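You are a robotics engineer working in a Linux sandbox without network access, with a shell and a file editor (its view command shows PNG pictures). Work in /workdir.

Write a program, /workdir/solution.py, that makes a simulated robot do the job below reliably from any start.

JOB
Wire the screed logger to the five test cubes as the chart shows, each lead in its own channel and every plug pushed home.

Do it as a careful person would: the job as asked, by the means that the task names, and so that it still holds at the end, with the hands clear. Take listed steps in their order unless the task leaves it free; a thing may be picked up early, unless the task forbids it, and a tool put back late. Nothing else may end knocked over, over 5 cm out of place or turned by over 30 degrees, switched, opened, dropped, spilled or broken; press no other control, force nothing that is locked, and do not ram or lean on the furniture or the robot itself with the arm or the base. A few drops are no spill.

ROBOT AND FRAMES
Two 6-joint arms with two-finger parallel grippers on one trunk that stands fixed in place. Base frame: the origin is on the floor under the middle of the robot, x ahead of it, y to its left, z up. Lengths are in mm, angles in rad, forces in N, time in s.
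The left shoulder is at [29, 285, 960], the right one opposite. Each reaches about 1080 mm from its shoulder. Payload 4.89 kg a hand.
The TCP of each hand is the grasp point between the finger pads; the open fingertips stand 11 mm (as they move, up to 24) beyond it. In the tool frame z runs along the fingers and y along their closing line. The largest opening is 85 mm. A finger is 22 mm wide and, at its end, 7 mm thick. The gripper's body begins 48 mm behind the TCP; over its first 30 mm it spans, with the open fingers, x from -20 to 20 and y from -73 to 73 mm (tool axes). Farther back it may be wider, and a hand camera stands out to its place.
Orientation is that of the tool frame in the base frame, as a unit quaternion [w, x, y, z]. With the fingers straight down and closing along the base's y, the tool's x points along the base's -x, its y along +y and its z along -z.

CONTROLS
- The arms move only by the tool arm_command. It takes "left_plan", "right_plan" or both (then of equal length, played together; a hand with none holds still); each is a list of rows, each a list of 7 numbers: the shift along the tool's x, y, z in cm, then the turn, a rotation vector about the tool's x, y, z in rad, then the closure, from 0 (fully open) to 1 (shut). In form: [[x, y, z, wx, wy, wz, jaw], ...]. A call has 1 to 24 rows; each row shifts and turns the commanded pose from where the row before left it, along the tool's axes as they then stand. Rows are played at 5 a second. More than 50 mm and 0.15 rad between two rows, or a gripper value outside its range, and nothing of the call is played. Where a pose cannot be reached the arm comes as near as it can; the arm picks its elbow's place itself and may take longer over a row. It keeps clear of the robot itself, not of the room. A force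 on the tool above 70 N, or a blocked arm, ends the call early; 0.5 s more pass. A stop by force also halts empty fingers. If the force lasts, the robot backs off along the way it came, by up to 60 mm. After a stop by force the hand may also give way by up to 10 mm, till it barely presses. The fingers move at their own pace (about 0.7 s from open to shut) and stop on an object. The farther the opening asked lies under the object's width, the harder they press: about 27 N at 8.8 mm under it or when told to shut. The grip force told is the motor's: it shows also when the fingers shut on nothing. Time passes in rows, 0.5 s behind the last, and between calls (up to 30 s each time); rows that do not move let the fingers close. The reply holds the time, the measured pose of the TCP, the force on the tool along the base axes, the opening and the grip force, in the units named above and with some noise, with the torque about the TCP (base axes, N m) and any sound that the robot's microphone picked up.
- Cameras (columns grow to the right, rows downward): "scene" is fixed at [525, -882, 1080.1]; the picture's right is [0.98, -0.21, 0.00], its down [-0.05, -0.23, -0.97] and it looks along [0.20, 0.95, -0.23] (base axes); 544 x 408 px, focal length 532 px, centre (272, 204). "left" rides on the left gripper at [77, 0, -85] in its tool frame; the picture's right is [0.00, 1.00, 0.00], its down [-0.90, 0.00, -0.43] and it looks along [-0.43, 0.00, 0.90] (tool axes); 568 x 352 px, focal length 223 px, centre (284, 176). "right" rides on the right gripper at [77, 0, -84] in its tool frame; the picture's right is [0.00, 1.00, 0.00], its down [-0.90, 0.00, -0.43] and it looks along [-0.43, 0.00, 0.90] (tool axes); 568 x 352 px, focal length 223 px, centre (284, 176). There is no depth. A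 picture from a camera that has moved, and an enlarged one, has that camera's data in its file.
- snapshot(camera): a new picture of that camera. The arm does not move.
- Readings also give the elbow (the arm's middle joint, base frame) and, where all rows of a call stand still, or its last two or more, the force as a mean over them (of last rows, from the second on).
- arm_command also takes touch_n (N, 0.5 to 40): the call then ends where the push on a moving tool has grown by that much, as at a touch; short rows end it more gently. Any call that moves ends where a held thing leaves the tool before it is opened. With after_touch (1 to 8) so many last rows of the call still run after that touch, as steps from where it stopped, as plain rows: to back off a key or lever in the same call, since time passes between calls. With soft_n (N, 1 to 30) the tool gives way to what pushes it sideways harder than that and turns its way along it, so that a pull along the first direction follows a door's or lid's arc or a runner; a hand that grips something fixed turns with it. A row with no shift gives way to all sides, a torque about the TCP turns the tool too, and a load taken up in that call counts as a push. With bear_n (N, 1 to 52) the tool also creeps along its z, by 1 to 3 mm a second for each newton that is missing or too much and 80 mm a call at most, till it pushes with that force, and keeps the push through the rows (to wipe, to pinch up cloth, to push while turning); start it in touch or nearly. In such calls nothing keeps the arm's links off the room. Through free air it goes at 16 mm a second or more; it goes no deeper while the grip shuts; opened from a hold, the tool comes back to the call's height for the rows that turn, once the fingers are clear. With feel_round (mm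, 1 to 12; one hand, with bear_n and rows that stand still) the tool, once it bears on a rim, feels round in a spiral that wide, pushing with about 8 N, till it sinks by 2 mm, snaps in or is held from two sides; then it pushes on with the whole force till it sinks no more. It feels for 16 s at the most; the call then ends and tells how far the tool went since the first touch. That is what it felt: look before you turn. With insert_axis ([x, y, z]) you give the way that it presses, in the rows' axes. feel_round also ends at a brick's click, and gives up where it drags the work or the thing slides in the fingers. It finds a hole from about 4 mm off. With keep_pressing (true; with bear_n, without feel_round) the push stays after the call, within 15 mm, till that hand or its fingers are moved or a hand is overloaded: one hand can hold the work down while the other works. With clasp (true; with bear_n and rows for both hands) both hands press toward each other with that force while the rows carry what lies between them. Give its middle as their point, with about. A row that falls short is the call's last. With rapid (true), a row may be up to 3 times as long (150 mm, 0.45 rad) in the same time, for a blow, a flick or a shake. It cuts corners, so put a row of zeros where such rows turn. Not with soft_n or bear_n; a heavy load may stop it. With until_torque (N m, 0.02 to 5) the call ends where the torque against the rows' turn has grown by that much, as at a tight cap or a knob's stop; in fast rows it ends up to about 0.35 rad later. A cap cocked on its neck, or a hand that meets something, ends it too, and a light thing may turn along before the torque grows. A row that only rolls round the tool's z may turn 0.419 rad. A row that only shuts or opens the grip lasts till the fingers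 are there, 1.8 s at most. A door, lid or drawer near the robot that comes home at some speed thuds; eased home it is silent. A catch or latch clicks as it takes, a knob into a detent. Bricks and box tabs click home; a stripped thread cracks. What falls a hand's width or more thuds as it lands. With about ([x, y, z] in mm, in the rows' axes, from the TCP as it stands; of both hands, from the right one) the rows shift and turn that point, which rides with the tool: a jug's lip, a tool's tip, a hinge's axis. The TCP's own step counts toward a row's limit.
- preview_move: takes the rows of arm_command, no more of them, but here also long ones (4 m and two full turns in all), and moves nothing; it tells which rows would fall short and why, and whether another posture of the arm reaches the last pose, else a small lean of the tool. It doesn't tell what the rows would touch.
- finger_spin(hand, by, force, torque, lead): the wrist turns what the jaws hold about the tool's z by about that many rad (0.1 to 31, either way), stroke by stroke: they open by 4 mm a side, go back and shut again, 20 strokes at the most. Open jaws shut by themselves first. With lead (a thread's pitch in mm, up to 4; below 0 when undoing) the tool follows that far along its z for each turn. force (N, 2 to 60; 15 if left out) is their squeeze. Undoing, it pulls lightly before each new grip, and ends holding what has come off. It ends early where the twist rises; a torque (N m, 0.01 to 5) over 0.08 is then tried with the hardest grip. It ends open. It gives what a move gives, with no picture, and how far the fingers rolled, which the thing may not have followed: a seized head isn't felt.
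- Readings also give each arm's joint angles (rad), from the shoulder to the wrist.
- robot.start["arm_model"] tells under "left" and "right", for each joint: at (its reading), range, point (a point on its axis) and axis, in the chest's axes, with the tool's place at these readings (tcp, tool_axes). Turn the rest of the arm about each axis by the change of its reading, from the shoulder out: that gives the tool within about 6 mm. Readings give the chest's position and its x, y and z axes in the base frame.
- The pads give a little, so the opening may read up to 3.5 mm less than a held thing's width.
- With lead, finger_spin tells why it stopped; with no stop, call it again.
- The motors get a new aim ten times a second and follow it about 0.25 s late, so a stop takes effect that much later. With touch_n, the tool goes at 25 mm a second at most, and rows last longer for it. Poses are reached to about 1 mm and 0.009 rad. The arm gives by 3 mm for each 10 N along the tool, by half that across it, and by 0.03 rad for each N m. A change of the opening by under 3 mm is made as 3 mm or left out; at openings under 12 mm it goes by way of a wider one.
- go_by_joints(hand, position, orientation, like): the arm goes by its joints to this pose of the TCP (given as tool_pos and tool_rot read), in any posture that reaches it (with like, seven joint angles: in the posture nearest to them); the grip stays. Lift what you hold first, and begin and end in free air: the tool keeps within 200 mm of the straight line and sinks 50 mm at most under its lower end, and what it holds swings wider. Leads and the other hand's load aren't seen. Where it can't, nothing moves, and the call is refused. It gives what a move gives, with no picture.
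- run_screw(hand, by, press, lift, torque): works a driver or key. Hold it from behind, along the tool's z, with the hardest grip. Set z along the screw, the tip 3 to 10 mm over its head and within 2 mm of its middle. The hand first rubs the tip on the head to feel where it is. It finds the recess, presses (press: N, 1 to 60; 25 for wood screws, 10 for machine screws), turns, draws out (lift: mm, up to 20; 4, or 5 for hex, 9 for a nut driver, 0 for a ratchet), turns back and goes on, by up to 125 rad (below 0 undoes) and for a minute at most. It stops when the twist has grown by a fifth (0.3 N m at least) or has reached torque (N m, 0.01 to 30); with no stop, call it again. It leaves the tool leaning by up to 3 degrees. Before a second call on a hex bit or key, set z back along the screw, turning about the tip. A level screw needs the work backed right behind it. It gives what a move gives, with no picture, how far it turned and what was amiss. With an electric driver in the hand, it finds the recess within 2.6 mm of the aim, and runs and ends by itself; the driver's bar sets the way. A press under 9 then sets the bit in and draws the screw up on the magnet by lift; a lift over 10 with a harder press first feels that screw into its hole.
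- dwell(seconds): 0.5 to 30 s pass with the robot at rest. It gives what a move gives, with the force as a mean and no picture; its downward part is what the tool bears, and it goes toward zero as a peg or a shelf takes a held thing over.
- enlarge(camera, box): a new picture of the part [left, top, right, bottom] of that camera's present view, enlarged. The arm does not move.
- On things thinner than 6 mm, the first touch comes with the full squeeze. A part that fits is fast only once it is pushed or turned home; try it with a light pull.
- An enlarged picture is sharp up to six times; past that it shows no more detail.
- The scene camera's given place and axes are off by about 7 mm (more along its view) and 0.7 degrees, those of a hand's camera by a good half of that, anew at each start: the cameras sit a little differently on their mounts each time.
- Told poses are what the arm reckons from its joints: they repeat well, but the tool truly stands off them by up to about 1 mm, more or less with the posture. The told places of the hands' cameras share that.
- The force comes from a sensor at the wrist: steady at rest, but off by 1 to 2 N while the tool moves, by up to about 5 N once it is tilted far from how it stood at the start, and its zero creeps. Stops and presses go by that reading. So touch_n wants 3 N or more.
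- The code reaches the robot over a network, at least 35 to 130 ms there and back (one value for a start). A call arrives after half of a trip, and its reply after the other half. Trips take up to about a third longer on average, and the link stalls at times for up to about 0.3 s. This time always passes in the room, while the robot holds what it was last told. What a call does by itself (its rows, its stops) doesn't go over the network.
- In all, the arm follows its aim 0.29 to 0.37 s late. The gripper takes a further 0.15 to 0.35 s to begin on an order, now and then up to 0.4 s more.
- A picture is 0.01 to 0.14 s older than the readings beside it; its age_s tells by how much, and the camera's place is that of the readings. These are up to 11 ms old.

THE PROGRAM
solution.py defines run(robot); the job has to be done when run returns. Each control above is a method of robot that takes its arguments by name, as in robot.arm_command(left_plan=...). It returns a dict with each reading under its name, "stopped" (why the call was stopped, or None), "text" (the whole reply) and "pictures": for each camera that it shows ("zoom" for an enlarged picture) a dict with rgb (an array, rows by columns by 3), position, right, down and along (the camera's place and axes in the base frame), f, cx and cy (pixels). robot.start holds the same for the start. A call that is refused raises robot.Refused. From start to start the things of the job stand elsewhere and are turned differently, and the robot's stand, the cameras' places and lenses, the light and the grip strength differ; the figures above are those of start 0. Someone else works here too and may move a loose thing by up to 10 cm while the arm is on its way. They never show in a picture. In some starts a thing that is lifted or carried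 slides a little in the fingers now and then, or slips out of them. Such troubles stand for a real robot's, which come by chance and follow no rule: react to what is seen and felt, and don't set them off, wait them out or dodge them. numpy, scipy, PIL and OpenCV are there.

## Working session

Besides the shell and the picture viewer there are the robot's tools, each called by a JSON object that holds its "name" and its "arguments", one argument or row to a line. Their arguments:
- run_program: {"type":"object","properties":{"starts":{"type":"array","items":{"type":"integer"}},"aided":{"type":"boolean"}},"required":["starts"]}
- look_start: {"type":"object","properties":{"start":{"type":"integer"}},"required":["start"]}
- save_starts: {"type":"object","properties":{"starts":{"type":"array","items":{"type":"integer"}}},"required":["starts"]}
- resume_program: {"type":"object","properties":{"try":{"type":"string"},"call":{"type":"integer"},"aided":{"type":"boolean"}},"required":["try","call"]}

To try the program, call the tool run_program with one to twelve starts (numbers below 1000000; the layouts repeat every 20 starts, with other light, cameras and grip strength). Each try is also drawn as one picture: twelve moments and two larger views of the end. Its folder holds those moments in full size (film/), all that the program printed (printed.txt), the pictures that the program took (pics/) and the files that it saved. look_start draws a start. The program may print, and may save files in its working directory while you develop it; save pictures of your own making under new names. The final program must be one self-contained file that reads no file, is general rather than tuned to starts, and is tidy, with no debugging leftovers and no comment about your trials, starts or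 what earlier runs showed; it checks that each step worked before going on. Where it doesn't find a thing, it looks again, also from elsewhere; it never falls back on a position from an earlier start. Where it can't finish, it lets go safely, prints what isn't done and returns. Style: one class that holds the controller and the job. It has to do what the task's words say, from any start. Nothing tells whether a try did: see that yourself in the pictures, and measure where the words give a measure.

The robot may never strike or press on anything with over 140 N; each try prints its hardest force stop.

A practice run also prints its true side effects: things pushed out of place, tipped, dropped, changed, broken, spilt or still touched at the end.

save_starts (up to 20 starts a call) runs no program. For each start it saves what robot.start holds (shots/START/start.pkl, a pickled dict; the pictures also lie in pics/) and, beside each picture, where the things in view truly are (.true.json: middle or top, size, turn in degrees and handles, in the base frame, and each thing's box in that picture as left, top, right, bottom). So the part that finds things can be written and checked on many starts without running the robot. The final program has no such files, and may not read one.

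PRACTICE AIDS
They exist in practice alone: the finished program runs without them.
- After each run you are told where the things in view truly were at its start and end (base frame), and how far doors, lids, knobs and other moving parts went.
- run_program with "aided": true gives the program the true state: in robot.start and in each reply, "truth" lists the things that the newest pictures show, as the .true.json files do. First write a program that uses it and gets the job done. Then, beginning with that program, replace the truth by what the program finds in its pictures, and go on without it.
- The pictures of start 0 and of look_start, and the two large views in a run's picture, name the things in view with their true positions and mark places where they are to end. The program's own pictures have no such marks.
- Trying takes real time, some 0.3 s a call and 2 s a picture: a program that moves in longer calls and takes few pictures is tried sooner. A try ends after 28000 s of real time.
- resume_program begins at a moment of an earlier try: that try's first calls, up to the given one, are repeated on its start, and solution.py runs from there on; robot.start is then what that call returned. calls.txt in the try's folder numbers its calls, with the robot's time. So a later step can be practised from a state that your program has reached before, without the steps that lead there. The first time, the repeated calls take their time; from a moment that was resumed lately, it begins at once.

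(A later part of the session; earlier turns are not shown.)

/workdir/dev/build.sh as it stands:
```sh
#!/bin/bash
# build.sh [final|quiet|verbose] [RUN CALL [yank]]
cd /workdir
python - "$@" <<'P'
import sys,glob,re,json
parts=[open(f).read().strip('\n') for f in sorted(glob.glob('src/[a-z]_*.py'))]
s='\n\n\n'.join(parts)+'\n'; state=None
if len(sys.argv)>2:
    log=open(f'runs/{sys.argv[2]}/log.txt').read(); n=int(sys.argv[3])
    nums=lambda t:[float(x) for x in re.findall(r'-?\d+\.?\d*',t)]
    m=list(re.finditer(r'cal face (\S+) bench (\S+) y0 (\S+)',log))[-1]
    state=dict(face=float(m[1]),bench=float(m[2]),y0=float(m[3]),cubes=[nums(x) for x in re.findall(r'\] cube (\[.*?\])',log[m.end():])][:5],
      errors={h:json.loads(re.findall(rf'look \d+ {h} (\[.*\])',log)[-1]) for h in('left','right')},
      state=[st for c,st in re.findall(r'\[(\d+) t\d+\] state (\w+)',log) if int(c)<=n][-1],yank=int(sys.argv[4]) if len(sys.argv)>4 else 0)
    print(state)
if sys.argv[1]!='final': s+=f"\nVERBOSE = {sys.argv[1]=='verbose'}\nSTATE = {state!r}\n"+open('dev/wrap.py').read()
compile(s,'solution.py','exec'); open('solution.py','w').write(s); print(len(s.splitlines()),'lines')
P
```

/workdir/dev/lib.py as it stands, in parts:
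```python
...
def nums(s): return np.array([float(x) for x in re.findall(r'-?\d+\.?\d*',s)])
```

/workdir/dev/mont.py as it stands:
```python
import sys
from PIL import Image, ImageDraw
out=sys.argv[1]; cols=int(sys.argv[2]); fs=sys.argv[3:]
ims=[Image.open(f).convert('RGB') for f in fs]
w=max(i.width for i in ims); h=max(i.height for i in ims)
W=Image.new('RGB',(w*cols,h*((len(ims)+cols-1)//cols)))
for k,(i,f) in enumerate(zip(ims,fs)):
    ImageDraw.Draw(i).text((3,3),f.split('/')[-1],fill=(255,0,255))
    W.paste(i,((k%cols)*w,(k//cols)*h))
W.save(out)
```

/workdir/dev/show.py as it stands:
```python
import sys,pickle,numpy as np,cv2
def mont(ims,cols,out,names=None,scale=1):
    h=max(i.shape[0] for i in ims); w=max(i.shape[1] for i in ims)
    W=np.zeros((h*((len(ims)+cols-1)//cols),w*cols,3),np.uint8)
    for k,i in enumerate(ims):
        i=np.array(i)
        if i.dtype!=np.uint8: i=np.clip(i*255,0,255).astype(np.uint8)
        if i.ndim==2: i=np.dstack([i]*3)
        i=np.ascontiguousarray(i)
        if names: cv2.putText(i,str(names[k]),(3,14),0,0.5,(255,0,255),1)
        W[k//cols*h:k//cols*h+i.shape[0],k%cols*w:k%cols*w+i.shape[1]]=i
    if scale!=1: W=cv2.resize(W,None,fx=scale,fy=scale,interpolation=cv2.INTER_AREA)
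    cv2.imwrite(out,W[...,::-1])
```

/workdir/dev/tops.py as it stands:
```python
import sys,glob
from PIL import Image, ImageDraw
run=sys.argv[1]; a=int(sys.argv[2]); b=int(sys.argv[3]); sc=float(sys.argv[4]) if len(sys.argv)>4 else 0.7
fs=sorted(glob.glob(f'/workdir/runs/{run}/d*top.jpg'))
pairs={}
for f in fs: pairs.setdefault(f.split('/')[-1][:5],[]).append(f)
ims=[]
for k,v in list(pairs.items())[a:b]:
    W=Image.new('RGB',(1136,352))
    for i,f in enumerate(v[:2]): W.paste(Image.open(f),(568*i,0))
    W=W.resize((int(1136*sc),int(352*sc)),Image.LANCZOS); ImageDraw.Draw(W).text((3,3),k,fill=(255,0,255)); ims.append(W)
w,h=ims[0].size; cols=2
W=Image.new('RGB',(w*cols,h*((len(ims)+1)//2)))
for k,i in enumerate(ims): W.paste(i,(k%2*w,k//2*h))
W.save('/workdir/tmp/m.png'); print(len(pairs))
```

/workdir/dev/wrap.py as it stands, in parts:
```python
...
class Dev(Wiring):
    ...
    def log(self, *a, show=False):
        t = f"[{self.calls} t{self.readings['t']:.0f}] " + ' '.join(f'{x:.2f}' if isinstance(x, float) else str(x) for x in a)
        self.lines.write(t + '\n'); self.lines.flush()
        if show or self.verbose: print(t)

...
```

View /workdir/tmp/m.png

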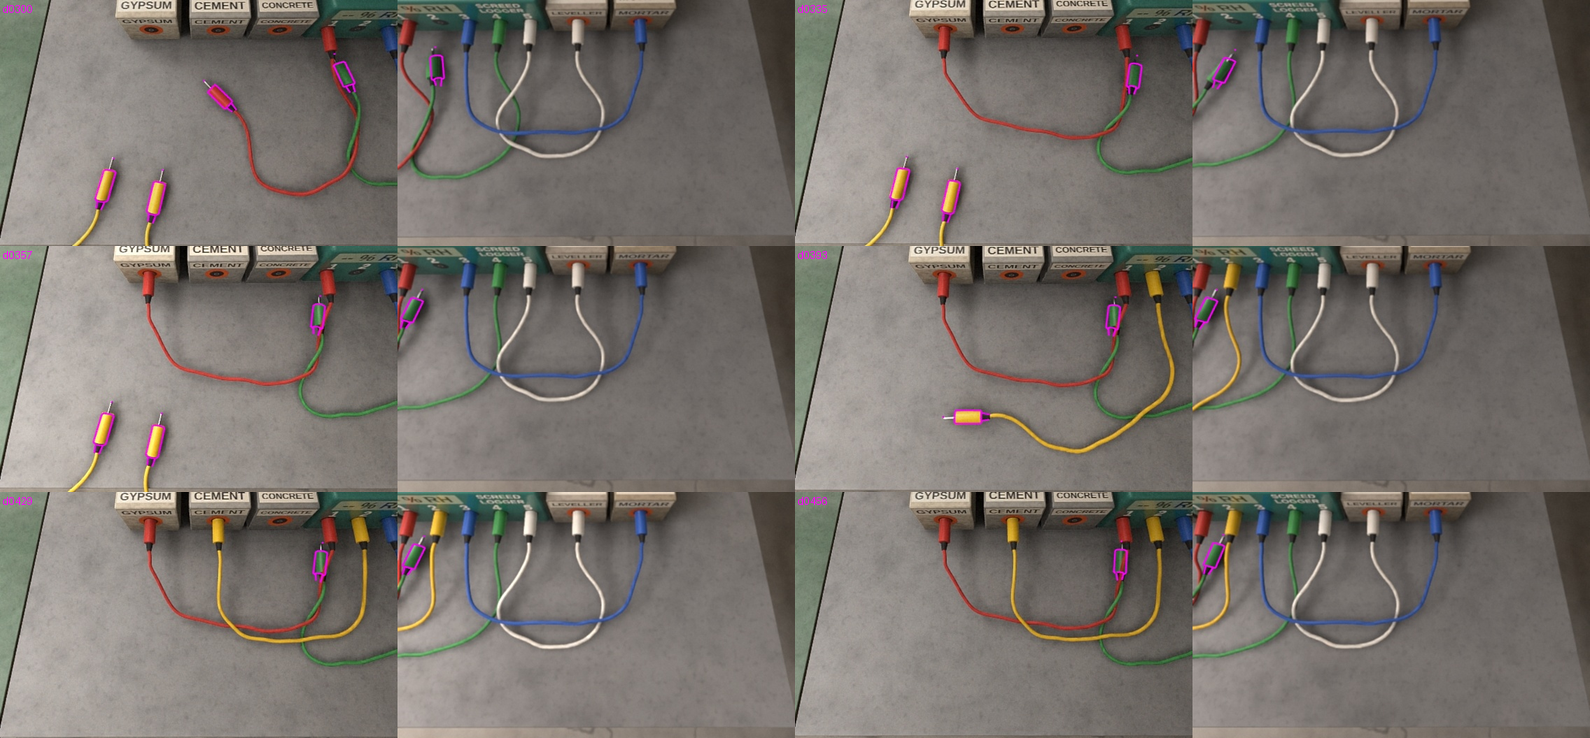

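```bash
cd /workdir && python - <<'P'
s=open('dev/build.sh').read()
s=s.replace("""cubes=[nums(x) for x in re.findall(r'\\] cube (\\[.*?\\])',log[m.end():])][:5],""","""cubes=last,""")
s=s.replace("""    state=dict(""","""    last=[]
    for k,c in re.findall(r'\\[(\\d+) t\\d+\\] cube (\\[.*?\\])',log[m.end():]):
        if int(k)<=n: p=nums(c); last=sorted([l for l in last if abs(l[1]-p[1])>30]+[p],key=lambda q:-q[1])
    state=dict(""")
open('dev/build.sh','w').write(s)
P
dev/build.sh quiet 025_start216 429; python dev/tops.py 025_start216 0 4 0.7; grep -E "spot|\] plug|hand " runs/025_start216/log.txt | head -24 | cut -c1-150
```

```text
{'face': 887.97, 'bench': 739.61, 'y0': 59.68, 'cubes': [[888.8, 358.6, 774.0], [888.0, 273.4, 774.2], [887.6, 195.5, 774.5], [887.7, -76.3, 775.0], [888.0, -154.6, 775.0]], 'errors': {'left': [-1.8568, -2.8454, 5.3208, -0.0042, 0.0062, 0.0029], 'right': [0.5333, -2.6362, -4.028, -0.0003, 0.0064, 0.0014]}, 'state': 'hhehhhhhhh', 'yank': 0}
1565 lines
37
[89 t126] hand right 0.24 [818.3 -17.3 746.6] 24.00 -> [881.2 -16.3 774.8]
[94 t135] plug white [818.4 -19.5 747.5] [22.9  1. ] 1.03 met 0.61 clutter 0.00 grip (-4, 0.0, 21.0) true None
[124 t191] hand left 0.24 [778.7  94.9 746.6] -24.00 -> [881.   21.7 774.7]
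[129 t199] plug green [776.6  95.5 747.4] [-23.7   1.2] 1.01 met 0.88 clutter 0.00 grip (-4, 0.0, 21.0) true None
[160 t260] hand left 0.24 [834.1 220.9 746.6] 30.00 -> [880.8 135.7 774.6]
[165 t268] plug red [833.9 220.8 747.5] [28.9  1.2] 1.00 met 0.87 clutter 0.00 grip (-4, 0.0, 21.0) true None
[195 t329] hand right 0.24 [ 747.4 -125.2  746.6] 15.00 -> [881.1  59.7 774.6]
[200 t337] plug blue [ 748.3 -125.2  746.4] [12.6  1.6] 1.01 met 0.68 clutter 0.10 grip (-4, 1.1, 18.8) true None
[232 t405] hand right 0.24 [844.  -76.  746.6] 27.00 -> [880.7 -76.3 775. ]
[237 t414] plug white [844.  -76.5 746.6] [27.6  1.5] 1.03 met 0.96 clutter 0.00 grip (-4, 0.0, 21.0) true None
[267 t470] hand right 0.24 [ 759.3 -144.5  746.6] -87.00 -> [ 881.  -154.6  775. ]
[272 t478] plug blue [ 758.  -144.9  747.1] [-86.   -1.6] 1.01 met 0.71 clutter 0.00 grip (-4, 0.0, 21.0) true None
[301 t535] hand left 0.24 [807.6 271.3 746.6] 45.00 -> [881.8 358.6 774. ]
[306 t542] plug red [808.2 271.9 747.7] [44.1  0.8] 1.00 met 0.94 clutter 0.00 grip (-4, 0.0, 21.0) true None
[335 t602] spot gL [818.  193.4] 0.53
[336 t602] hand left 0.24 [832.6 115.4 746.6] -18.00 -> [818.  193.4 746.6]
[341 t610] plug green [829.3 119.6 749.6] [-22.6  -9.2] 1.01 met 0.84 clutter 0.15 grip (-4, -1.1, 18.8) true None
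[358 t641] hand left 0.24 [694.8 346.1 746.6] -12.00 -> [880.9  97.7 774.6]
[363 t647] plug yellow [696.1 345.9 747.4] [-12.3   1.2] 1.01 met 0.85 clutter 0.00 grip (-4, 0.0, 21.0) true None
[394 t717] hand left 0.24 [721.7 326.2 746.6] 90.00 -> [881.  273.4 774.2]
[399 t726] plug yellow [721.8 327.2 747.2] [92.1  1. ] 1.01 met 0.62 clutter 0.00 grip (-4, 0.0, 21.0) true None
[430 t784] hand left 0.24 [839.8 139.6 746.6] -15.00 -> [880.6 195.5 774.5]
[435 t794] plug green [838.2 138.4 749.8] [-9.7 -6.8] 1.00 met 0.76 clutter 0.67 grip (-34, 0.0, 13.0) true None
[457 t833] hand left 0.24 [840.6 132.4 746.6] -12.00 -> [880.6 195.5 774.5]
```

View /workdir/tmp/m.png

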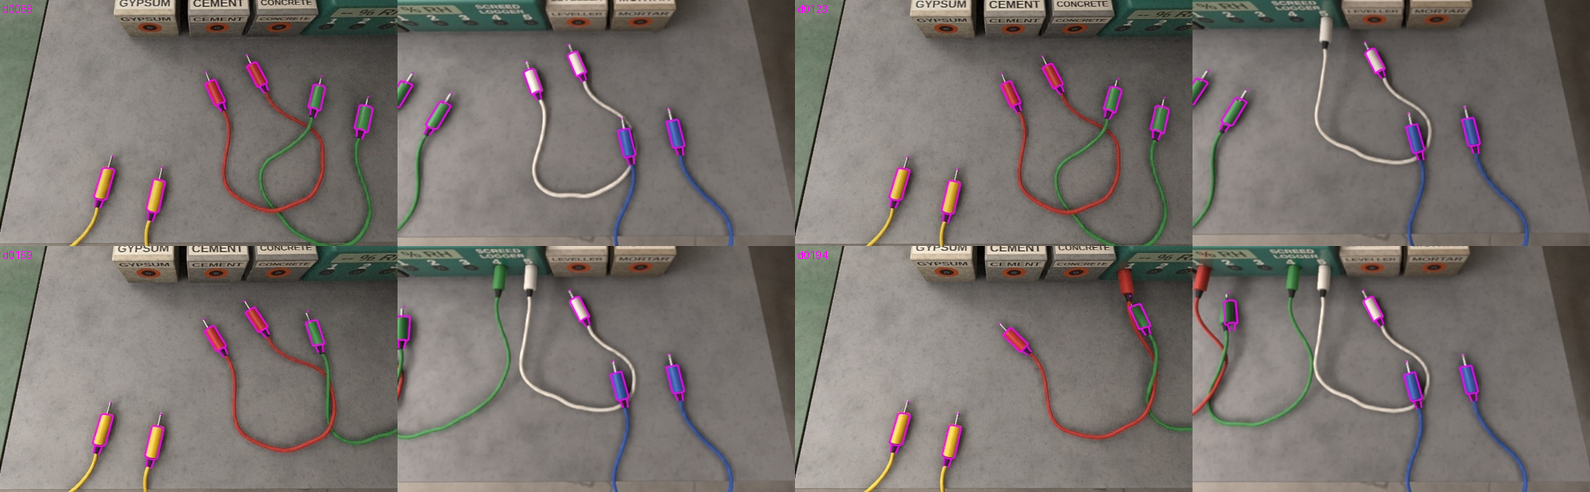

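{"name": "resume_program", "arguments": {
  "try": "025_start216",
  "call": 429
}}

```text
start 216: the program ran to its end; ended at 1242 s after 264 calls; force stops 0; side effects: none; picture: runs/026_start216/film.png
truly, at the start (base frame, mm): red lead middle [734.0, 211.0, 744.0]; red plug middle [812.0, 278.0, 747.0], turned -67.0 degrees; red plug middle [835.0, 223.0, 747.0], turned -67.0 degrees; yellow lead middle [611.0, 398.0, 729.0]; yellow plug middle [711.0, 406.0, 747.0], turned -102.0 degrees; yellow plug middle [698.0, 346.0, 747.0], turned -102.0 degrees; blue lead middle [655.0, -179.0, 741.0]; blue plug middle [748.0, -133.0, 747.0], turned -81.0 degrees; blue plug middle [757.0, -192.0, 747.0], turned -81.0 degrees; green lead middle [701.0, 163.0, 743.0]; green plug middle [804.0, 149.0, 747.0], turned -113.0 degrees; green plug middle [779.0, 95.0, 747.0], turned -114.0 degrees; white lead middle [740.0, -83.0, 743.0]; white plug middle [819.0, -18.0, 747.0], turned -67.0 degrees; white plug middle [843.0, -73.0, 747.0], turned -67.0 degrees; gypsum cube middle [919.0, 359.0, 775.0], turned -86.0 degrees
truly, at the end (base frame, mm): red lead middle [789.0, 248.0, 754.0]; red plug middle [876.0, 359.0, 775.0], turned -89.0 degrees; red plug middle [872.0, 135.0, 775.0], turned -90.0 degrees; yellow lead middle [782.0, 188.0, 755.0]; yellow plug middle [876.0, 274.0, 775.0], turned -90.0 degrees; yellow plug middle [875.0, 97.0, 775.0], turned -90.0 degrees; blue lead middle [785.0, -46.0, 760.0]; blue plug middle [875.0, 59.0, 775.0], turned -89.0 degrees; blue plug middle [876.0, -154.0, 775.0], turned -90.0 degrees; green lead middle [781.0, 107.0, 754.0]; green plug middle [876.0, 196.0, 775.0], turned -90.0 degrees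; green plug middle [876.0, 21.0, 775.0], turned -90.0 degrees; white lead middle [780.0, -47.0, 756.0]; white plug middle [876.0, -17.0, 775.0], turned -90.0 degrees; white plug middle [876.0, -76.0, 775.0], turned -90.0 degrees; dark stain pot middle [713.0, 665.0, 763.0], turned -90.0 degrees
[262 t1242] END hhhhhhhhhh gL @-34 !lead is caught.! sockp sockh gL @-34 !lead is caught.! gL @-34 !lead is caught.! gL @-34 !lead is caught.! sockp sockh gL @-28 !lead is caught.! sockp sockh sockp sockh sockp sockh gL @-14 gL
```

```bash
cd /workdir && grep -E "SOCKET|logger|SETBACK|ACT|state |socket red|\] cube" runs/026_start216/log.txt | cut -c1-150; ls runs/026_start216; tail -c 1500 runs/026_start216/printed.txt
```

```text
[0 t784] cube [888.8 358.6 774. ]
[0 t784] cube [888.  273.4 774.2]
[0 t784] cube [887.6 195.5 774.5]
[0 t784] cube [887.7 -76.3 775. ]
[0 t784] cube [ 888.  -154.6  775. ]
[3 t789] logger [888.   59.7 774.6] yaw 0.00 dx 0.00
      socket red home met 0.64 like 0.83 gap 0.8
      socket red home met 0.88 like 0.77 gap -1.3
[12 t806] state hhehhhhhhh g0.89/1.29/-15
[12 t806] ACT gL
[26 t828] SETBACK Setback: the lead is caught.
      socket red home met 0.66 like 0.83 gap 1.0
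      socket red proud met 0.78 like 0.71 gap 2.5
[39 t854] SOCKET far red home -> proud 0.78 0.71 2.53
[42 t858] logger [886.5  59.1 774.6] yaw 0.57 dx -1.43
      socket red home met 0.98 like 0.78 gap 1.3
[45 t862] SOCKET near red home -> home 0.98 0.78 1.26
[45 t862] state hhehhhhhhh g0.94/1.46/-15
[45 t862] ACT gL
[60 t887] SETBACK Setback: the lead is caught.
      socket red home met 0.63 like 0.83 gap 1.0
      socket red home met 0.74 like 0.70 gap 1.9
[73 t912] state hhehhhhhhh g0.94/1.41/-15
[73 t912] ACT gL
[87 t935] SETBACK Setback: the lead is caught.
      socket red home met 0.68 like 0.85 gap 0.8
      socket red home met 0.81 like 0.66 gap 2.4
[100 t959] state hhehhhhhhh g0.95/1.67/-15
[100 t959] ACT gL
[114 t982] SETBACK Setback: the lead is caught.
      socket red home met 0.64 like 0.83 gap 1.3
      socket red proud met 0.81 like 0.66 gap 3.3
[127 t1006] SOCKET far red home -> proud 0.81 0.66 3.27
[130 t1010] logger [886.   58.9 774.6] yaw 1.15 dx -1.97
[137 t1023] logger [887.4  59.5 774.6] yaw 0.00 dx -0.52
      socket red home met 0.97 like 0.79 gap 1.4
[140 t1026] SOCKET near red home -> home 0.97 0.79 1.43
[140 t1026] state hhehhhhhhh g0.95/1.99/-18
[140 t1026] ACT gL
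[155 t1051] SETBACK Setback: the lead is caught.
      socket red home met 0.63 like 0.84 gap 0.9
      socket red proud met 0.83 like 0.69 gap 12.2
[168 t1077] SOCKET far red home -> proud 0.83 0.69 12.18
[171 t1082] logger [881.7  56.8 774.6] yaw 3.44 dx -6.32
[178 t1096] logger [884.4  57.8 774.6] yaw 2.29 dx -3.57
[185 t1108] logger [887.   58.7 774.6] yaw 0.57 dx -0.93
      socket red home met 0.98 like 0.81 gap 1.5
[188 t1112] SOCKET near red home -> home 0.98 0.81 1.51
[188 t1112] SOCKET far yellow home -> proud 0.85 0.80 5.71
[191 t1114] logger [887.1  59.  774.6] yaw 0.57 dx -0.90
[194 t1117] SOCKET near yellow home -> home 0.94 0.74 -1.33
[194 t1117] SOCKET far blue home -> proud 0.74 0.82 3.79
[197 t1120] logger [886.7  58.7 774.6] yaw 0.57 dx -1.31
[200 t1123] SOCKET near blue home -> home 0.97 0.77 -1.55
[200 t1123] state hhehhhhhhh g0.94/1.00/-21
[200 t1123] ACT gL
      socket red home met 0.66 like 0.84 gap 1.1
      socket red home met 0.80 like 0.80 gap 1.0
[228 t1179] state hhehhhhhhh g1.00/0.00/18
[228 t1179] ACT gL
      socket red home met 0.62 like 0.84 gap 0.7
      socket red home met 0.78 like 0.81 gap 0.6
calls.txt
d0003_1logger.jpg
d0012_Ltop.jpg
d0012_Rtop.jpg
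d0018_4near.jpg
d0018_5near.jpg
d0039_6sock.jpg
d0039_Ltop.jpg
d0039_Rtop.jpg
d0042_7logger.jpg
d0045_8sock.jpg
d0052_1near.jpg
d0052_2near.jpg
d0073_Ltop.jpg
d0073_Rtop.jpg
d0079_5near.jpg
d0079_6near.jpg
d0100_Ltop.jpg
d0100_Rtop.jpg
d0106_0near.jpg
d0106_9near.jpg
d0127_1sock.jpg
d0127_Ltop.jpg
d0127_Rtop.jpg
d0130_2logger.jpg
d0137_3logger.jpg
d0140_4sock.jpg
d0147_7near.jpg
d0147_8near.jpg
d0168_9sock.jpg
d0168_Ltop.jpg
d0168_Rtop.jpg
d0171_0logger.jpg
d0178_1logger.jpg
d0185_2logger.jpg
d0188_3sock.jpg
d0188_4sock.jpg
d0191_5logger.jpg
d0194_6sock.jpg
d0194_7sock.jpg
d0197_8logger.jpg
d0200_9sock.jpg
d0207_2near.jpg
d0207_3near.jpg
d0228_Ltop.jpg
d0228_Rtop.jpg
d0234_6near.jpg
d0234_7near.jpg
d0242_8held.jpg
d0245_0rim.jpg
d0245_9held.jpg
d0262_Ltop.jpg
d0262_Rtop.jpg
film
film.png
log.txt
pics
printed.txt
solution.py
[262 t1242] END hhhhhhhhhh gL @-34 !lead is caught.! sockp sockh gL @-34 !lead is caught.! gL @-34 !lead is caught.! gL @-34 !lead is caught.! sockp sockh gL @-28 !lead is caught.! sockp sockh sockp sockh sockp sockh gL @-14 gL
```

```bash
cd /workdir && python dev/mont.py tmp/m.png 3 runs/026_start216/{d0012_Ltop,d0262_Ltop,d0045_8sock,d0140_4sock,d0188_3sock,d0188_4sock}.jpg; grep -n "socket" runs/026_start216/log.txt | tail -21; ls runs/026_start216/film; grep -E "plug|logger" runs/025_start216/printed.txt | head
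```

```text
315:      socket white home met 0.71 like 0.80 gap -0.6
349:      socket red home met 0.66 like 0.84 gap 1.1
350:      socket yellow home met 0.74 like 0.91 gap -0.6
351:      socket green empty met 0.18 like 0.00 gap 9.6
352:      socket white home met 0.85 like 0.85 gap -1.8
353:      socket blue home met 0.77 like 0.93 gap -1.6
354:      socket red home met 0.80 like 0.80 gap 1.0
355:      socket yellow home met 0.78 like 0.78 gap -2.4
356:      socket blue home met 0.76 like 0.83 gap -2.2
357:      socket green home met 0.77 like 0.76 gap -2.1
358:      socket white home met 0.86 like 0.82 gap -1.7
401:      socket red home met 0.62 like 0.84 gap 0.7
402:      socket yellow home met 0.81 like 0.91 gap -0.8
403:      socket green home met 0.77 like 0.94 gap -1.8
404:      socket white home met 0.76 like 0.83 gap -1.5
405:      socket blue home met 0.70 like 0.93 gap -1.3
406:      socket red home met 0.78 like 0.81 gap 0.6
407:      socket yellow home met 0.85 like 0.78 gap -2.1
408:      socket blue home met 0.58 like 0.83 gap -1.7
409:      socket green home met 0.76 like 0.74 gap -1.7
410:      socket white home met 0.82 like 0.82 gap -1.5
00_0s.png
01_35s.png
02_84s.png
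03_128s.png
04_186s.png
05_295s.png
06_412s.png
07_629s.png
08_749s.png
09_877s.png
10_1085s.png
11_1242s.png
```

View /workdir/tmp/m.png

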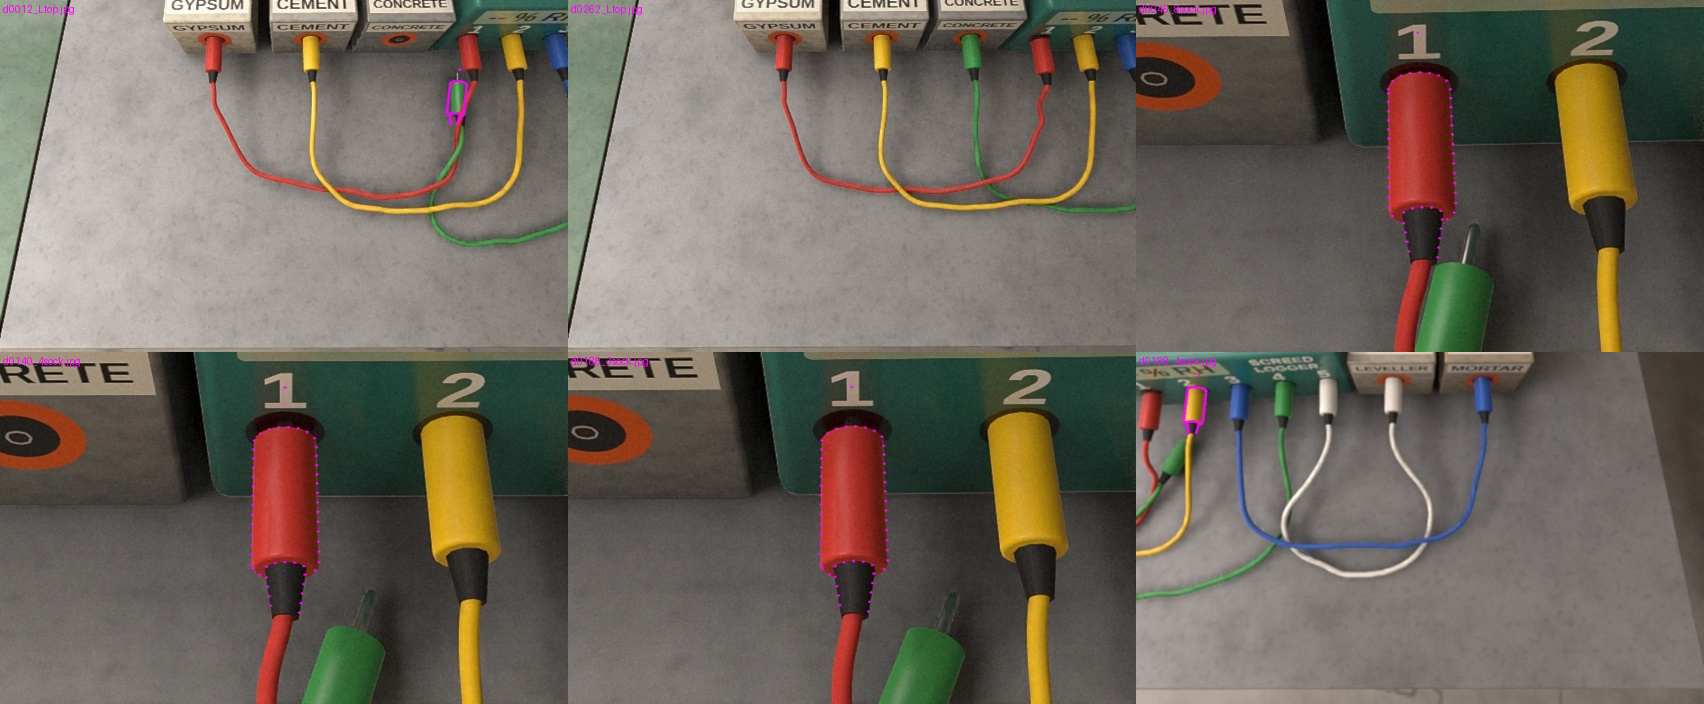

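```bash
cd /workdir && cat > dev/t23.py <<'P'
exec(open('/workdir/dev/lib.py').read())
allg=[];dev=[];near=[]
for run in sorted(glob.glob('/workdir/runs/02[35]_*')):
    if run.endswith('023_start209'): continue
    log=open(run+'/log.txt').read().splitlines()
    k=0; series=[[] for _ in range(10)]; skip=False
    for i,l in enumerate(log):
        m=re.match(r'\s+socket (\w+) (\w+) met (\S+) like (\S+) gap (\S+)',l)
        if not m: continue
        if i+1<len(log) and 'SOCKET near' in log[i+1]:
            near.append((run[-3:],m[1],m[2],float(m[5]))); continue
        if m[2]!='empty': series[k%10].append(float(m[5]))
        k+=1
    print(run[-3:],k%10,' | '.join(f'{s[0]:.1f} {min(s)-s[0]:+.1f}{max(s)-s[0]:+.1f}' if s else '-' for s in series))
print(near)
P
python dev/t23.py
```

```text
200 0 -0.3 +0.0+0.0 | -1.4 +0.0+0.2 | -1.4 -0.5+0.0 | -0.6 -0.4+0.0 | 0.0 -0.3+0.2 | -2.1 +0.0+0.5 | -1.8 -0.1+0.0 | -1.4 -0.2+0.3 | -0.9 -0.4+0.0 | -0.4 -0.7+0.0
201 0 -0.7 +0.0+0.3 | -0.6 +0.0+0.0 | -1.5 -0.1+0.2 | -0.5 -0.4+0.0 | -0.9 -0.1+0.2 | -1.9 -0.1+0.3 | -1.5 +0.0+0.0 | -1.0 -0.3+0.0 | -0.9 -0.4+0.1 | -0.9 -0.1+0.2
202 0 -1.0 +0.0+0.4 | -1.2 +0.0+0.0 | -1.5 -0.3+0.0 | -1.2 -0.2+0.3 | -0.8 -0.6+0.0 | -1.2 -0.2+0.0 | -1.4 +0.0+0.1 | -1.2 +0.0+0.3 | -0.5 -0.7+0.0 | -0.6 -0.4+0.1
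203 0 -0.4 +0.0+0.4 | -0.9 +0.0+0.0 | -0.8 -0.3+0.0 | -1.1 +0.0+0.2 | -0.9 -0.1+0.1 | -1.2 -0.1+0.0 | -1.1 -0.1+0.1 | -1.1 +0.0+0.3 | -0.6 -0.4+0.0 | -0.6 -0.1+0.1
204 0 -0.1 +0.0+0.2 | -0.9 +0.0+0.0 | -0.4 -0.4+0.0 | -0.8 +0.0+0.3 | 0.1 +0.0+0.2 | -1.1 -0.4+0.0 | -1.1 +0.0+0.2 | -0.9 -0.1+0.1 | -0.7 +0.0+0.3 | -0.7 +0.0+0.5
205 0 -1.0 +0.0+0.0 | -1.5 +0.0+0.2 | -2.2 +0.0+0.3 | -1.3 -0.3+0.1 | 0.1 -0.4+0.0 | -1.7 +0.0+0.3 | -1.5 +0.0+0.1 | -1.0 -0.2+0.2 | -1.1 -0.1+0.2 | -0.8 -0.1+0.2
206 0 -0.3 -0.2+0.0 | -1.7 +0.0+0.0 | -1.3 -0.1+0.0 | -1.4 -0.3+0.2 | -1.0 +0.0+0.5 | -1.5 -0.1+0.0 | -1.4 +0.0+0.1 | -1.1 -0.1+0.4 | -0.3 -0.7+0.0 | -0.6 -0.3+0.2
207 0 -0.8 -0.3+0.0 | -0.9 +0.0+0.0 | -1.3 -0.1+0.2 | -0.8 -0.2+0.3 | -0.8 -0.5+0.0 | -1.3 +0.0+0.4 | -1.4 -0.3+0.2 | -1.2 -0.1+0.4 | -0.8 -0.4+0.1 | -0.6 -0.3+0.2
208 0 0.3 +0.0+0.3 | -1.0 +0.0+0.0 | -1.2 -0.2+0.3 | -1.7 +0.0+0.4 | -1.4 -0.1+0.3 | -1.8 +0.0+0.5 | -1.9 +0.0+0.0 | -1.9 +0.0+0.3 | -1.6 -0.3+0.0 | -0.8 -0.6+0.0
210 0 -0.2 -0.2+0.1 | -1.5 +0.0+0.0 | -2.2 -0.2+0.2 | -1.5 -0.4+0.0 | -2.4 +0.0+0.2 | -2.2 -0.1+0.0 | -1.6 +0.0+0.0 | -1.1 -0.4+0.0 | -0.9 -0.2+0.5 | -0.8 -0.1+0.3
211 0 -0.4 +0.0+0.0 | -1.5 +0.0+0.0 | -1.3 +0.0+0.3 | -0.8 -0.2+0.3 | -1.2 +0.0+0.3 | -1.8 -0.4+0.0 | -1.4 -0.1+0.2 | -1.8 +0.0+0.3 | -0.8 -0.8+0.0 | -1.2 +0.0+0.4
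209 0 -0.8 -0.1+0.3 | -1.3 +0.0+0.0 | -1.8 +0.0+0.3 | -1.0 -0.1+0.2 | -1.0 -0.1+0.1 | -1.4 -0.1+0.2 | -1.1 +0.0+0.0 | -0.8 -0.3+0.0 | -0.7 -0.4+0.0 | -0.7 +0.0+0.4
212 0 0.2 +0.0+0.0 | -0.8 +0.0+0.1 | -1.2 -0.1+0.0 | -1.2 -0.1+0.2 | -1.2 -0.2+0.2 | -1.4 +0.0+0.1 | -1.6 +0.0+0.2 | -1.2 -0.2+0.3 | -0.8 -0.5+0.0 | -0.8 -0.3+0.0
213 0 0.4 -0.6+0.1 | -0.7 +0.0+0.0 | -1.6 -0.2+0.0 | -1.1 -0.1+0.3 | -1.3 -0.3+0.1 | -1.4 -0.2+0.0 | -1.1 -0.2+0.0 | -0.9 -0.3+0.1 | -0.5 -0.5+0.0 | -0.5 -0.3+0.1
214 0 -1.5 +0.0+0.2 | -1.3 +0.0+0.0 | -1.9 +0.0+0.1 | -1.5 +0.0+0.4 | -1.2 -0.1+0.1 | -1.2 -0.1+0.0 | -1.7 +0.0+0.1 | -1.2 -0.3+0.0 | -0.9 -0.3+0.0 | -0.9 -0.3+0.0
215 0 -0.3 +0.0+0.0 | -0.9 +0.0+0.1 | -1.2 -0.4+0.0 | -1.4 -0.2+0.2 | -1.6 -0.1+0.4 | -1.1 -0.3+0.0 | -1.3 +0.0+0.2 | -1.1 -0.1+0.2 | -1.1 -0.2+0.3 | -0.9 -0.3+0.2
216 0 0.9 -0.3+0.4 | -0.8 -0.1+0.4 | -1.5 +0.0+0.0 | -1.5 -0.4+0.2 | -1.5 -0.3+0.3 | -1.9 +0.0+5.6 | -1.7 -0.1+2.5 | -1.6 +0.0+2.0 | -1.3 -0.3+3.3 | -0.7 -0.5+1.5
217 0 0.2 -0.1+0.0 | -0.1 +0.0+0.0 | -1.5 -0.1+0.3 | -1.9 +0.0+0.6 | -1.3 -0.1+0.4 | -1.1 -0.4+0.0 | -1.8 -0.1+1.0 | -1.6 -0.3+0.3 | -2.0 +0.0+0.6 | -1.2 -0.5+0.0
218 0 -0.8 +0.0+0.6 | -0.8 +0.0+0.0 | -1.4 -0.2+0.4 | -0.9 -0.4+0.2 | 0.3 -0.6+0.0 | -1.4 +0.0+0.6 | -1.1 -0.6+0.0 | -1.2 -0.4+0.2 | -0.7 -0.8+0.0 | -0.8 -0.4+0.4
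219 0 -0.1 -0.1+2.6 | -0.7 -0.5+0.0 | -1.3 -0.3+14.8 | -0.8 -0.3+0.3 | -0.9 -0.1+0.3 | -1.7 +0.0+0.0 | -1.2 -0.8+0.1 | -0.8 -0.2+0.1 | -0.5 -0.5+0.9 | -0.3 -0.4+0.0
229 0 -1.0 -0.2+0.2 | -1.5 +0.0+0.0 | -1.1 -0.4+0.0 | -1.1 -0.4+0.1 | -0.8 +0.0+0.3 | -1.2 -0.1+0.3 | -1.6 +0.0+0.0 | -1.2 -0.1+0.1 | -0.9 -0.8+0.0 | -0.9 -0.4+0.0
237 0 -0.7 +0.0+0.0 | -0.5 +0.0+0.1 | -1.6 -0.2+0.3 | -0.9 -0.2+0.3 | -0.1 -0.5+0.0 | -1.6 -0.2+0.3 | -1.7 +0.0+0.5 | -1.1 -0.4+0.2 | -1.2 -0.2+0.2 | -0.9 -0.2+0.2
239 0 -0.4 +0.0+0.0 | -0.5 -0.2+0.0 | -1.7 +0.0+2.1 | -0.7 -0.2+0.2 | -1.0 -0.2+0.1 | -1.3 -0.4+0.0 | -1.2 -0.3+0.0 | -0.9 -0.1+0.3 | -0.5 -0.4+0.0 | -0.4 -0.2+0.1
[('216', 'red', 'proud', 3.7), ('219', 'red', 'home', -0.2), ('219', 'green', 'home', 0.2), ('219', 'green', 'home', -0.2), ('239', 'green', 'home', -0.2)]
```

```bash
cd /workdir && cat src/b_sock.py | sed -n 1,150p
```

```text
# ---------------------------------------------------------------- sockets

def match_socket(view, guess, yaw, kind, search, step=0.5):
    """Find a socket's "collar", "disc" or "rim", the "arch" of its collar that no plug hides, or all
    five "channels", on the face through guess. Gives the point and the score of the match."""
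    if not in_picture(view, project(view, guess), 6):
        return guess, 0.0
    half = {"collar": 19.0, "arch": 19.0, "disc": 13.0, "rim": 5.0, "channels": 13.0}[kind]
    offsets = np.arange(-2, 3) * CHANNEL_PITCH if kind == "channels" else np.zeros(1)
    wide, high = np.broadcast_to(search, 2)
    half_wide = half + offsets[-1]
    grid = face_grid(guess, yaw, span(-half_wide - wide, half_wide + wide, step),
                     -span(-half - high, half + high, step))
    red, green, blue = np.moveaxis(pick(view.rgb, project(view, grid)), -1, 0)
    across, down = np.meshgrid(span(-half_wide, half_wide, step), span(-half, half, step))
    radius = np.min([np.hypot(across - offset, down) for offset in offsets], axis=0)
    soft = max(step, pixel_size(view, guess))

    def disc(size):
        return 0.5 - 0.5 * np.tanh((radius - size) / soft)

    if kind in ("collar", "arch"):
        image, template = red - (green + blue) / 2, disc(COLLAR_RADIUS) - disc(DISC_RADIUS)
    elif kind == "rim":
        grey = np.minimum(np.minimum(red, green), blue)
        image = cv2.morphologyEx(grey, cv2.MORPH_TOPHAT, np.ones((round(1.6 / step),) * 2))
        template = disc(RIM_RADIUS + 0.35) - disc(RIM_RADIUS - 0.35)
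    else:
        image, template = green - 0.6 * red, -disc(DISC_RADIUS)
    mask = np.float32((down < 0) & (radius > PLUG_RADIUS + 0.8)) if kind == "arch" else None
    scores = cv2.matchTemplate(image, template.astype(np.float32), cv2.TM_CCOEFF_NORMED, mask=mask)
    scores[~(np.abs(scores) <= 1)] = 0
    row, column = np.unravel_index(scores.argmax(), scores.shape)
    if not (0 < row < scores.shape[0] - 1 and 0 < column < scores.shape[1] - 1):
        return guess, 0.0
    across, up = peak(scores[row], column) * step - wide, high - peak(scores[:, column], row) * step
    return guess - across * frame(yaw)[:, 1] + up * UP, float(scores[row, column])


def find_collars(view):
    """Rough places of the cubes' orange collars in a view; their size gives the distance."""
    red, green, blue = np.moveaxis(view.rgb, -1, 0)
    orange = blur((red - green - 2 * np.maximum(0, blue - green)) / (red + 30), 3)
    found = []
    for pixel in local_maxima(orange, 13, 0.08)[:40]:
        direction = ray(view, pixel)
        if direction[0] < 0.2 or any(np.linalg.norm(project(view, p) - pixel) < 12 for p in found):
            continue
        point, score = max((match_socket(view, view.place + direction * distance, 0.0, "collar", 12, 1.0)
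                            for distance in np.geomspace(180, 800, 30)), key=lambda match: match[1])
        if score > 0.85 and all(np.linalg.norm(project(view, p) - project(view, point)) > 6 for p in found):
            found.append(point)
    return found


def pair_collars(first, second):
    """Places of the collars that two views show, from left to right."""
    ones, others = find_collars(first), find_collars(second)
    if not ones or not others:
        return []
    gaps = np.linalg.norm((np.array(ones)[:, None] - np.array(others)) * [0.5, 1, 0.5], axis=-1)
    pairs = [(i, j) for i, j in zip(*linear_sum_assignment(np.minimum(gaps, 50))) if gaps[i, j] < 50]
    if not pairs:
        return []
    places = [cross_rays([(first, ones[i]), (second, others[j])]) for i, j in pairs]
    height = np.median(places, axis=0)[2]
    for view, points, paired in zip((first, second), (ones, others), zip(*pairs)):
        places += [at_height(view, project(view, point), height) for i, point in enumerate(points)
                   if i not in paired and abs(point[2] - height) < 45]
    return sorted((p for p in places if abs(p[2] - height) < 15), key=lambda p: -p[1])


def face_yaw(view, socket):
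    """The turn of a cube's face: that at which its edges and its label lie level."""
    yaws = np.radians(span(-40, 40, 0.5))
    sharpness = []
    for yaw in yaws:
        grid = face_grid(socket, yaw, span(-31, 31, 0.5), span(-40, 40, 0.25))
        profile = pick(view.rgb, project(view, grid)).mean(axis=(1, 2))
        sharpness.append(np.sum(np.diff(profile) ** 2))
    return yaws[0] + peak(sharpness, int(np.argmax(sharpness))) * (yaws[1] - yaws[0])


def lettering(view, socket, yaw, margin=0):
    """The logger's face over its middle socket, as seen from straight before it; a pixel is a millimetre."""
    grid = face_grid(socket, yaw, span(-90 - margin, 90 + margin, 1), -span(-45 - margin, -11 + margin, 1))
    return pick(view.rgb, project(view, grid)).mean(axis=-1)


def find_lettering(view, pattern, socket):
    """Where the middle socket is now and how the logger is turned, with the score of the match."""
    for search in (100, 20, 4):
        matches = []
        for yaw in span(-0.5, 0.5, 0.01 if search < 10 else 0.05):
            scores = cv2.matchTemplate(lettering(view, socket, yaw, search), pattern, cv2.TM_CCOEFF_NORMED)
            row, column = np.unravel_index(scores.argmax(), scores.shape)
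            across, down = peak(scores[row], column) - search, peak(scores[:, column], row) - search
            matches.append((scores[row, column], yaw, across, down))
        score, yaw, across, down = max(matches)
        middle = socket - across * frame(yaw)[:, 1] + (28 - down) * UP
        socket = at_height(view, project(view, middle), socket[2] + 28) - 28 * UP
    return socket, yaw, score


def adjust_cameras(sights, points):
    """Fit both cameras' mounting errors and the points to sights (view, point's index, pixel)."""
    hands = np.array([list(SIDE).index(view.hand) for view, _, _ in sights])
    indices = np.array([index for _, index, _ in sights])
    places = np.array([view.told_place for view, _, _ in sights])
    axes = np.array([view.told_axes for view, _, _ in sights])
    bearings = np.array([(pixel - view.centre) / view.f for view, _, pixel in sights])
    spread = np.r_[np.tile([3.5, 3.5, 3.5, 0.006, 0.006, 0.006], 2), np.full(points.size, 30.0)]
    start = np.r_[np.zeros(12), points.ravel()]

    def residuals(x):
        errors, fitted = x[:12].reshape(2, 6), x[12:].reshape(-1, 3)
        local = np.einsum("nij,ni->nj", axes, fitted[indices] - places) - errors[hands, :3]
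        local = Rotation.from_rotvec(-errors[hands, 3:]).apply(local)
        return np.r_[(local[:, :2] / local[:, 2:] - bearings).ravel() / 0.001, (x - start) / spread]

    fit = least_squares(residuals, start, loss="soft_l1", x_scale=spread)
    return dict(zip(SIDE, fit.x[:12].reshape(2, 6))), fit.x[12:].reshape(-1, 3), np.median(np.abs(fit.fun))


# ---------------------------------------------------------------- chart and labels

def tint(rgb, colour):
    """How strongly the pixels have one of the four hues, from 0 to 1."""
    red, green, blue = np.moveaxis(rgb, -1, 0)
    excess = {"red": (red - np.maximum(green, blue) - np.abs(green - blue)) / 0.4,
              "yellow": (np.minimum(red, green) - blue - np.abs(red - np.clip(red, green, 1.2 * green))) / 0.35,
              "blue": (blue - np.maximum(red, green)) / 0.32,
              "green": (green - np.maximum(red, blue)) / 0.3}[colour]
    return np.clip(excess / (rgb.max(axis=-1) + 15), 0, 1)


def balanced(view):
    """The picture without its colour cast, taking the most common colour for grey."""
    pixels = view.rgb[::3, ::3].reshape(-1, 3)
    top, bottom = pixels.max(axis=1), pixels.min(axis=1)
    greys = pixels[(top > 60) & (top < 250) & (top - bottom < 0.25 * top)]
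    if len(greys) < 200:
        return view.rgb
    cast = np.median(greys / greys.mean(axis=1, keepdims=True), axis=0)
    return (view.rgb / cast).astype(np.float32)


def chart_bars(view):
    """The two ends of each coloured bar of the chart, as pixels: the reader's left one first."""
    rgb, choices = balanced(view), []
```

```bash
cd /workdir && for r in 026_start216 025_start216 025_start219 025_start217 025_start239; do echo == $r; grep -B4 "lead is caught" runs/$r/log.txt | grep -E "as much as" | cut -c1-135 | head -8; done; grep -B14 -m1 "lead is caught" runs/026_start216/log.txt | cut -c1-170; grep -A32 "ACT againrR" runs/025_start216/log.txt | cut -c1-190
```

```text
== 026_start216
== 025_start216
== 025_start219
== 025_start217
== 025_start239
   15 t811.1 left n=2 {} pos [888.1, 129.0, 877.0] F [0.0, -0.3, 0.6] op 85.2  
   look 16 left [-1.8568, -2.8454, 5.3208, -0.0042, 0.0062, 0.0029]
   17 t812.8 left n=4 {} pos [819.9, 142.5, 837.0] F [0.0, -1.0, 0.8] op 21.1  
   look 18 left [-1.8568, -2.8454, 5.3208, -0.0042, 0.0062, 0.0029]
[18 t813] plug green [838.5 138.2 749.2] [-9.6 -6.5] 1.00 met 0.73 clutter 0.67 grip (-34, 0.0, 13.0) true None
   19 t814.8 left n=2 {} pos [820.0, 142.5, 836.9] F [0.2, -0.6, 0.7] op 24.0  
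   20 t818.0 left n=7 {'touch_n': 5} pos [801.7, 144.8, 790.8] F [0.0, -0.6, 0.7] op 13.2  
   21 t819.1 left n=2 {} pos [800.8, 145.2, 788.7] F [0.4, -0.6, 1.0] op 13.2  
   22 t822.6 left n=14 {'touch_n': 3.5} pos [803.7, 144.3, 770.6] F [0.0, -0.5, 0.9] op 13.2  
   23 t824.4 left n=2 {} pos [804.0, 144.4, 770.9] F [1.6, -0.3, 1.8] op 6.0  
[23 t824] grip miss(tool) [-0.9  0.4  2.4] op 6.00 force 31.70
   24 t825.5 left n=2 {'touch_n': 12} pos [802.0, 144.7, 773.1] F [0.9, -0.6, 0.2] op 6.0  
   25 t826.6 left n=4 {'touch_n': 4.5} pos [798.5, 145.5, 773.1] F [0.5, -0.9, 0.7] op 6.0 stopped in row 2 (left hand): the force on the tool changed  
   26 t828.1 left n=4 {'touch_n': 4.5} pos [804.6, 134.6, 772.7] F [-2.3, -0.1, -1.3] op 6.0  
[26 t828] SETBACK Setback: the lead is caught.
[645 t1163] ACT againrR
   646 t1166.4 left n=12 {} pos [560.2, 419.7, 1020.0] F [0.2, -0.5, 0.3] op 85.2  
[647 t1166] hand left 0.24 [868.6 134.8 774.6] 0.57 -> [880.3 135.  774.6]
   648 t1169.8 left n=13 {} pos [848.1, 134.7, 842.4] F [-0.1, -0.7, 1.2] op 20.9  
   649 t1172.0 left n=5 {'touch_n': 5} pos [855.3, 134.5, 811.4] F [0.3, -0.3, 1.0] op 20.9  
   650 t1173.1 left n=2 {} pos [856.1, 135.3, 809.5] F [0.2, -0.8, 0.7] op 20.9  
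   651 t1176.6 left n=14 {'touch_n': 3.5} pos [860.5, 134.9, 791.9] F [-0.2, -0.6, 0.5] op 20.9  
   652 t1178.3 left n=2 {} pos [860.4, 135.2, 792.0] F [-0.4, 0.3, 1.2] op 13.9  
[652 t1178] grip miss(tool) [-0.1  0.4  2.3] op 13.90 force 32.40
   653 t1180.0 left n=5 {'touch_n': 28.0} pos [863.2, 135.4, 792.1] F [-4.9, 1.0, 0.7] op 13.9  
   654 t1181.3 left n=3 {'touch_n': 28.0} pos [865.6, 135.8, 792.0] F [-9.0, 2.9, 2.4] op 13.9  
   655 t1182.6 left n=3 {'touch_n': 28.0} pos [865.7, 135.7, 792.2] F [-16.1, 3.3, 4.2] op 13.9  
   656 t1184.0 left n=3 {'touch_n': 28.0} pos [865.8, 135.7, 792.3] F [-23.3, 4.8, 5.5] op 13.9  
   657 t1185.3 left n=3 {} pos [865.7, 135.8, 792.0] F [-11.4, 2.8, 4.4] op 13.9  
   658 t1186.9 left n=22 {'touch_n': 3.5} pos [865.4, 135.9, 791.8] F [0.2, 0.1, 0.6] op 13.9 stopped in row 5 (left hand): the force on the tool changed  
   659 t1188.4 left n=2 {} pos [865.3, 135.1, 792.0] F [-0.5, -0.4, 0.6] op 23.5  
   660 t1189.9 left n=4 {} pos [854.3, 134.9, 835.4] F [0.3, -0.7, 0.0] op 23.5  
[660 t1190] inserted red NO SNAP
   661 t1193.4 left n=14 {} pos [559.0, 418.7, 1019.9] F [0.4, -0.9, 0.2] op 23.5  
   662 t1196.9 left n=13 {} pos [819.0, 57.2, 912.7] F [-0.2, -0.9, 0.5] op 23.5  
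   663 t1198.8 left n=2 {} pos [819.0, 57.4, 912.9] F [-0.5, -0.4, 0.9] op 84.7  
   look 664 left [-1.8568, -2.8454, 5.3208, -0.0042, 0.0062, 0.0029]
[664 t1199] logger [889.   59.7 774.6] yaw 0.00 dx 1.04
   665 t1201.5 left n=8 {} pos [829.4, 300.4, 981.7] F [0.2, -0.6, 0.3] op 84.7  
   666 t1202.7 left n=2 {} pos [829.4, 300.1, 981.6] F [0.0, -0.8, 0.8] op 84.7  
   look 667 left [-1.8568, -2.8454, 5.3208, -0.0042, 0.0062, 0.0029]
   668 t1205.2 left n=9 {} pos [561.3, 421.1, 1022.2] F [0.3, -0.8, 0.7] op 84.7  
   669 t1208.3 right n=12 {} pos [829.8, -96.3, 982.2] F [-0.1, -0.6, 0.7] op 85.2  
   670 t1209.5 right n=2 {} pos [829.8, -96.5, 982.2] F [-0.1, -0.6, 0.7] op 85.2  
   look 671 right [0.5333, -2.6362, -4.028, -0.0003, 0.0064, 0.0014]
   672 t1212.6 right n=12 {} pos [560.2, -419.9, 1021.9] F [0.4, 0.6, -0.9] op 85.2  
      socket red home met 0.67 like 0.84 gap 1.1
      socket yellow home met 0.72 like 0.92 gap -0.6
```

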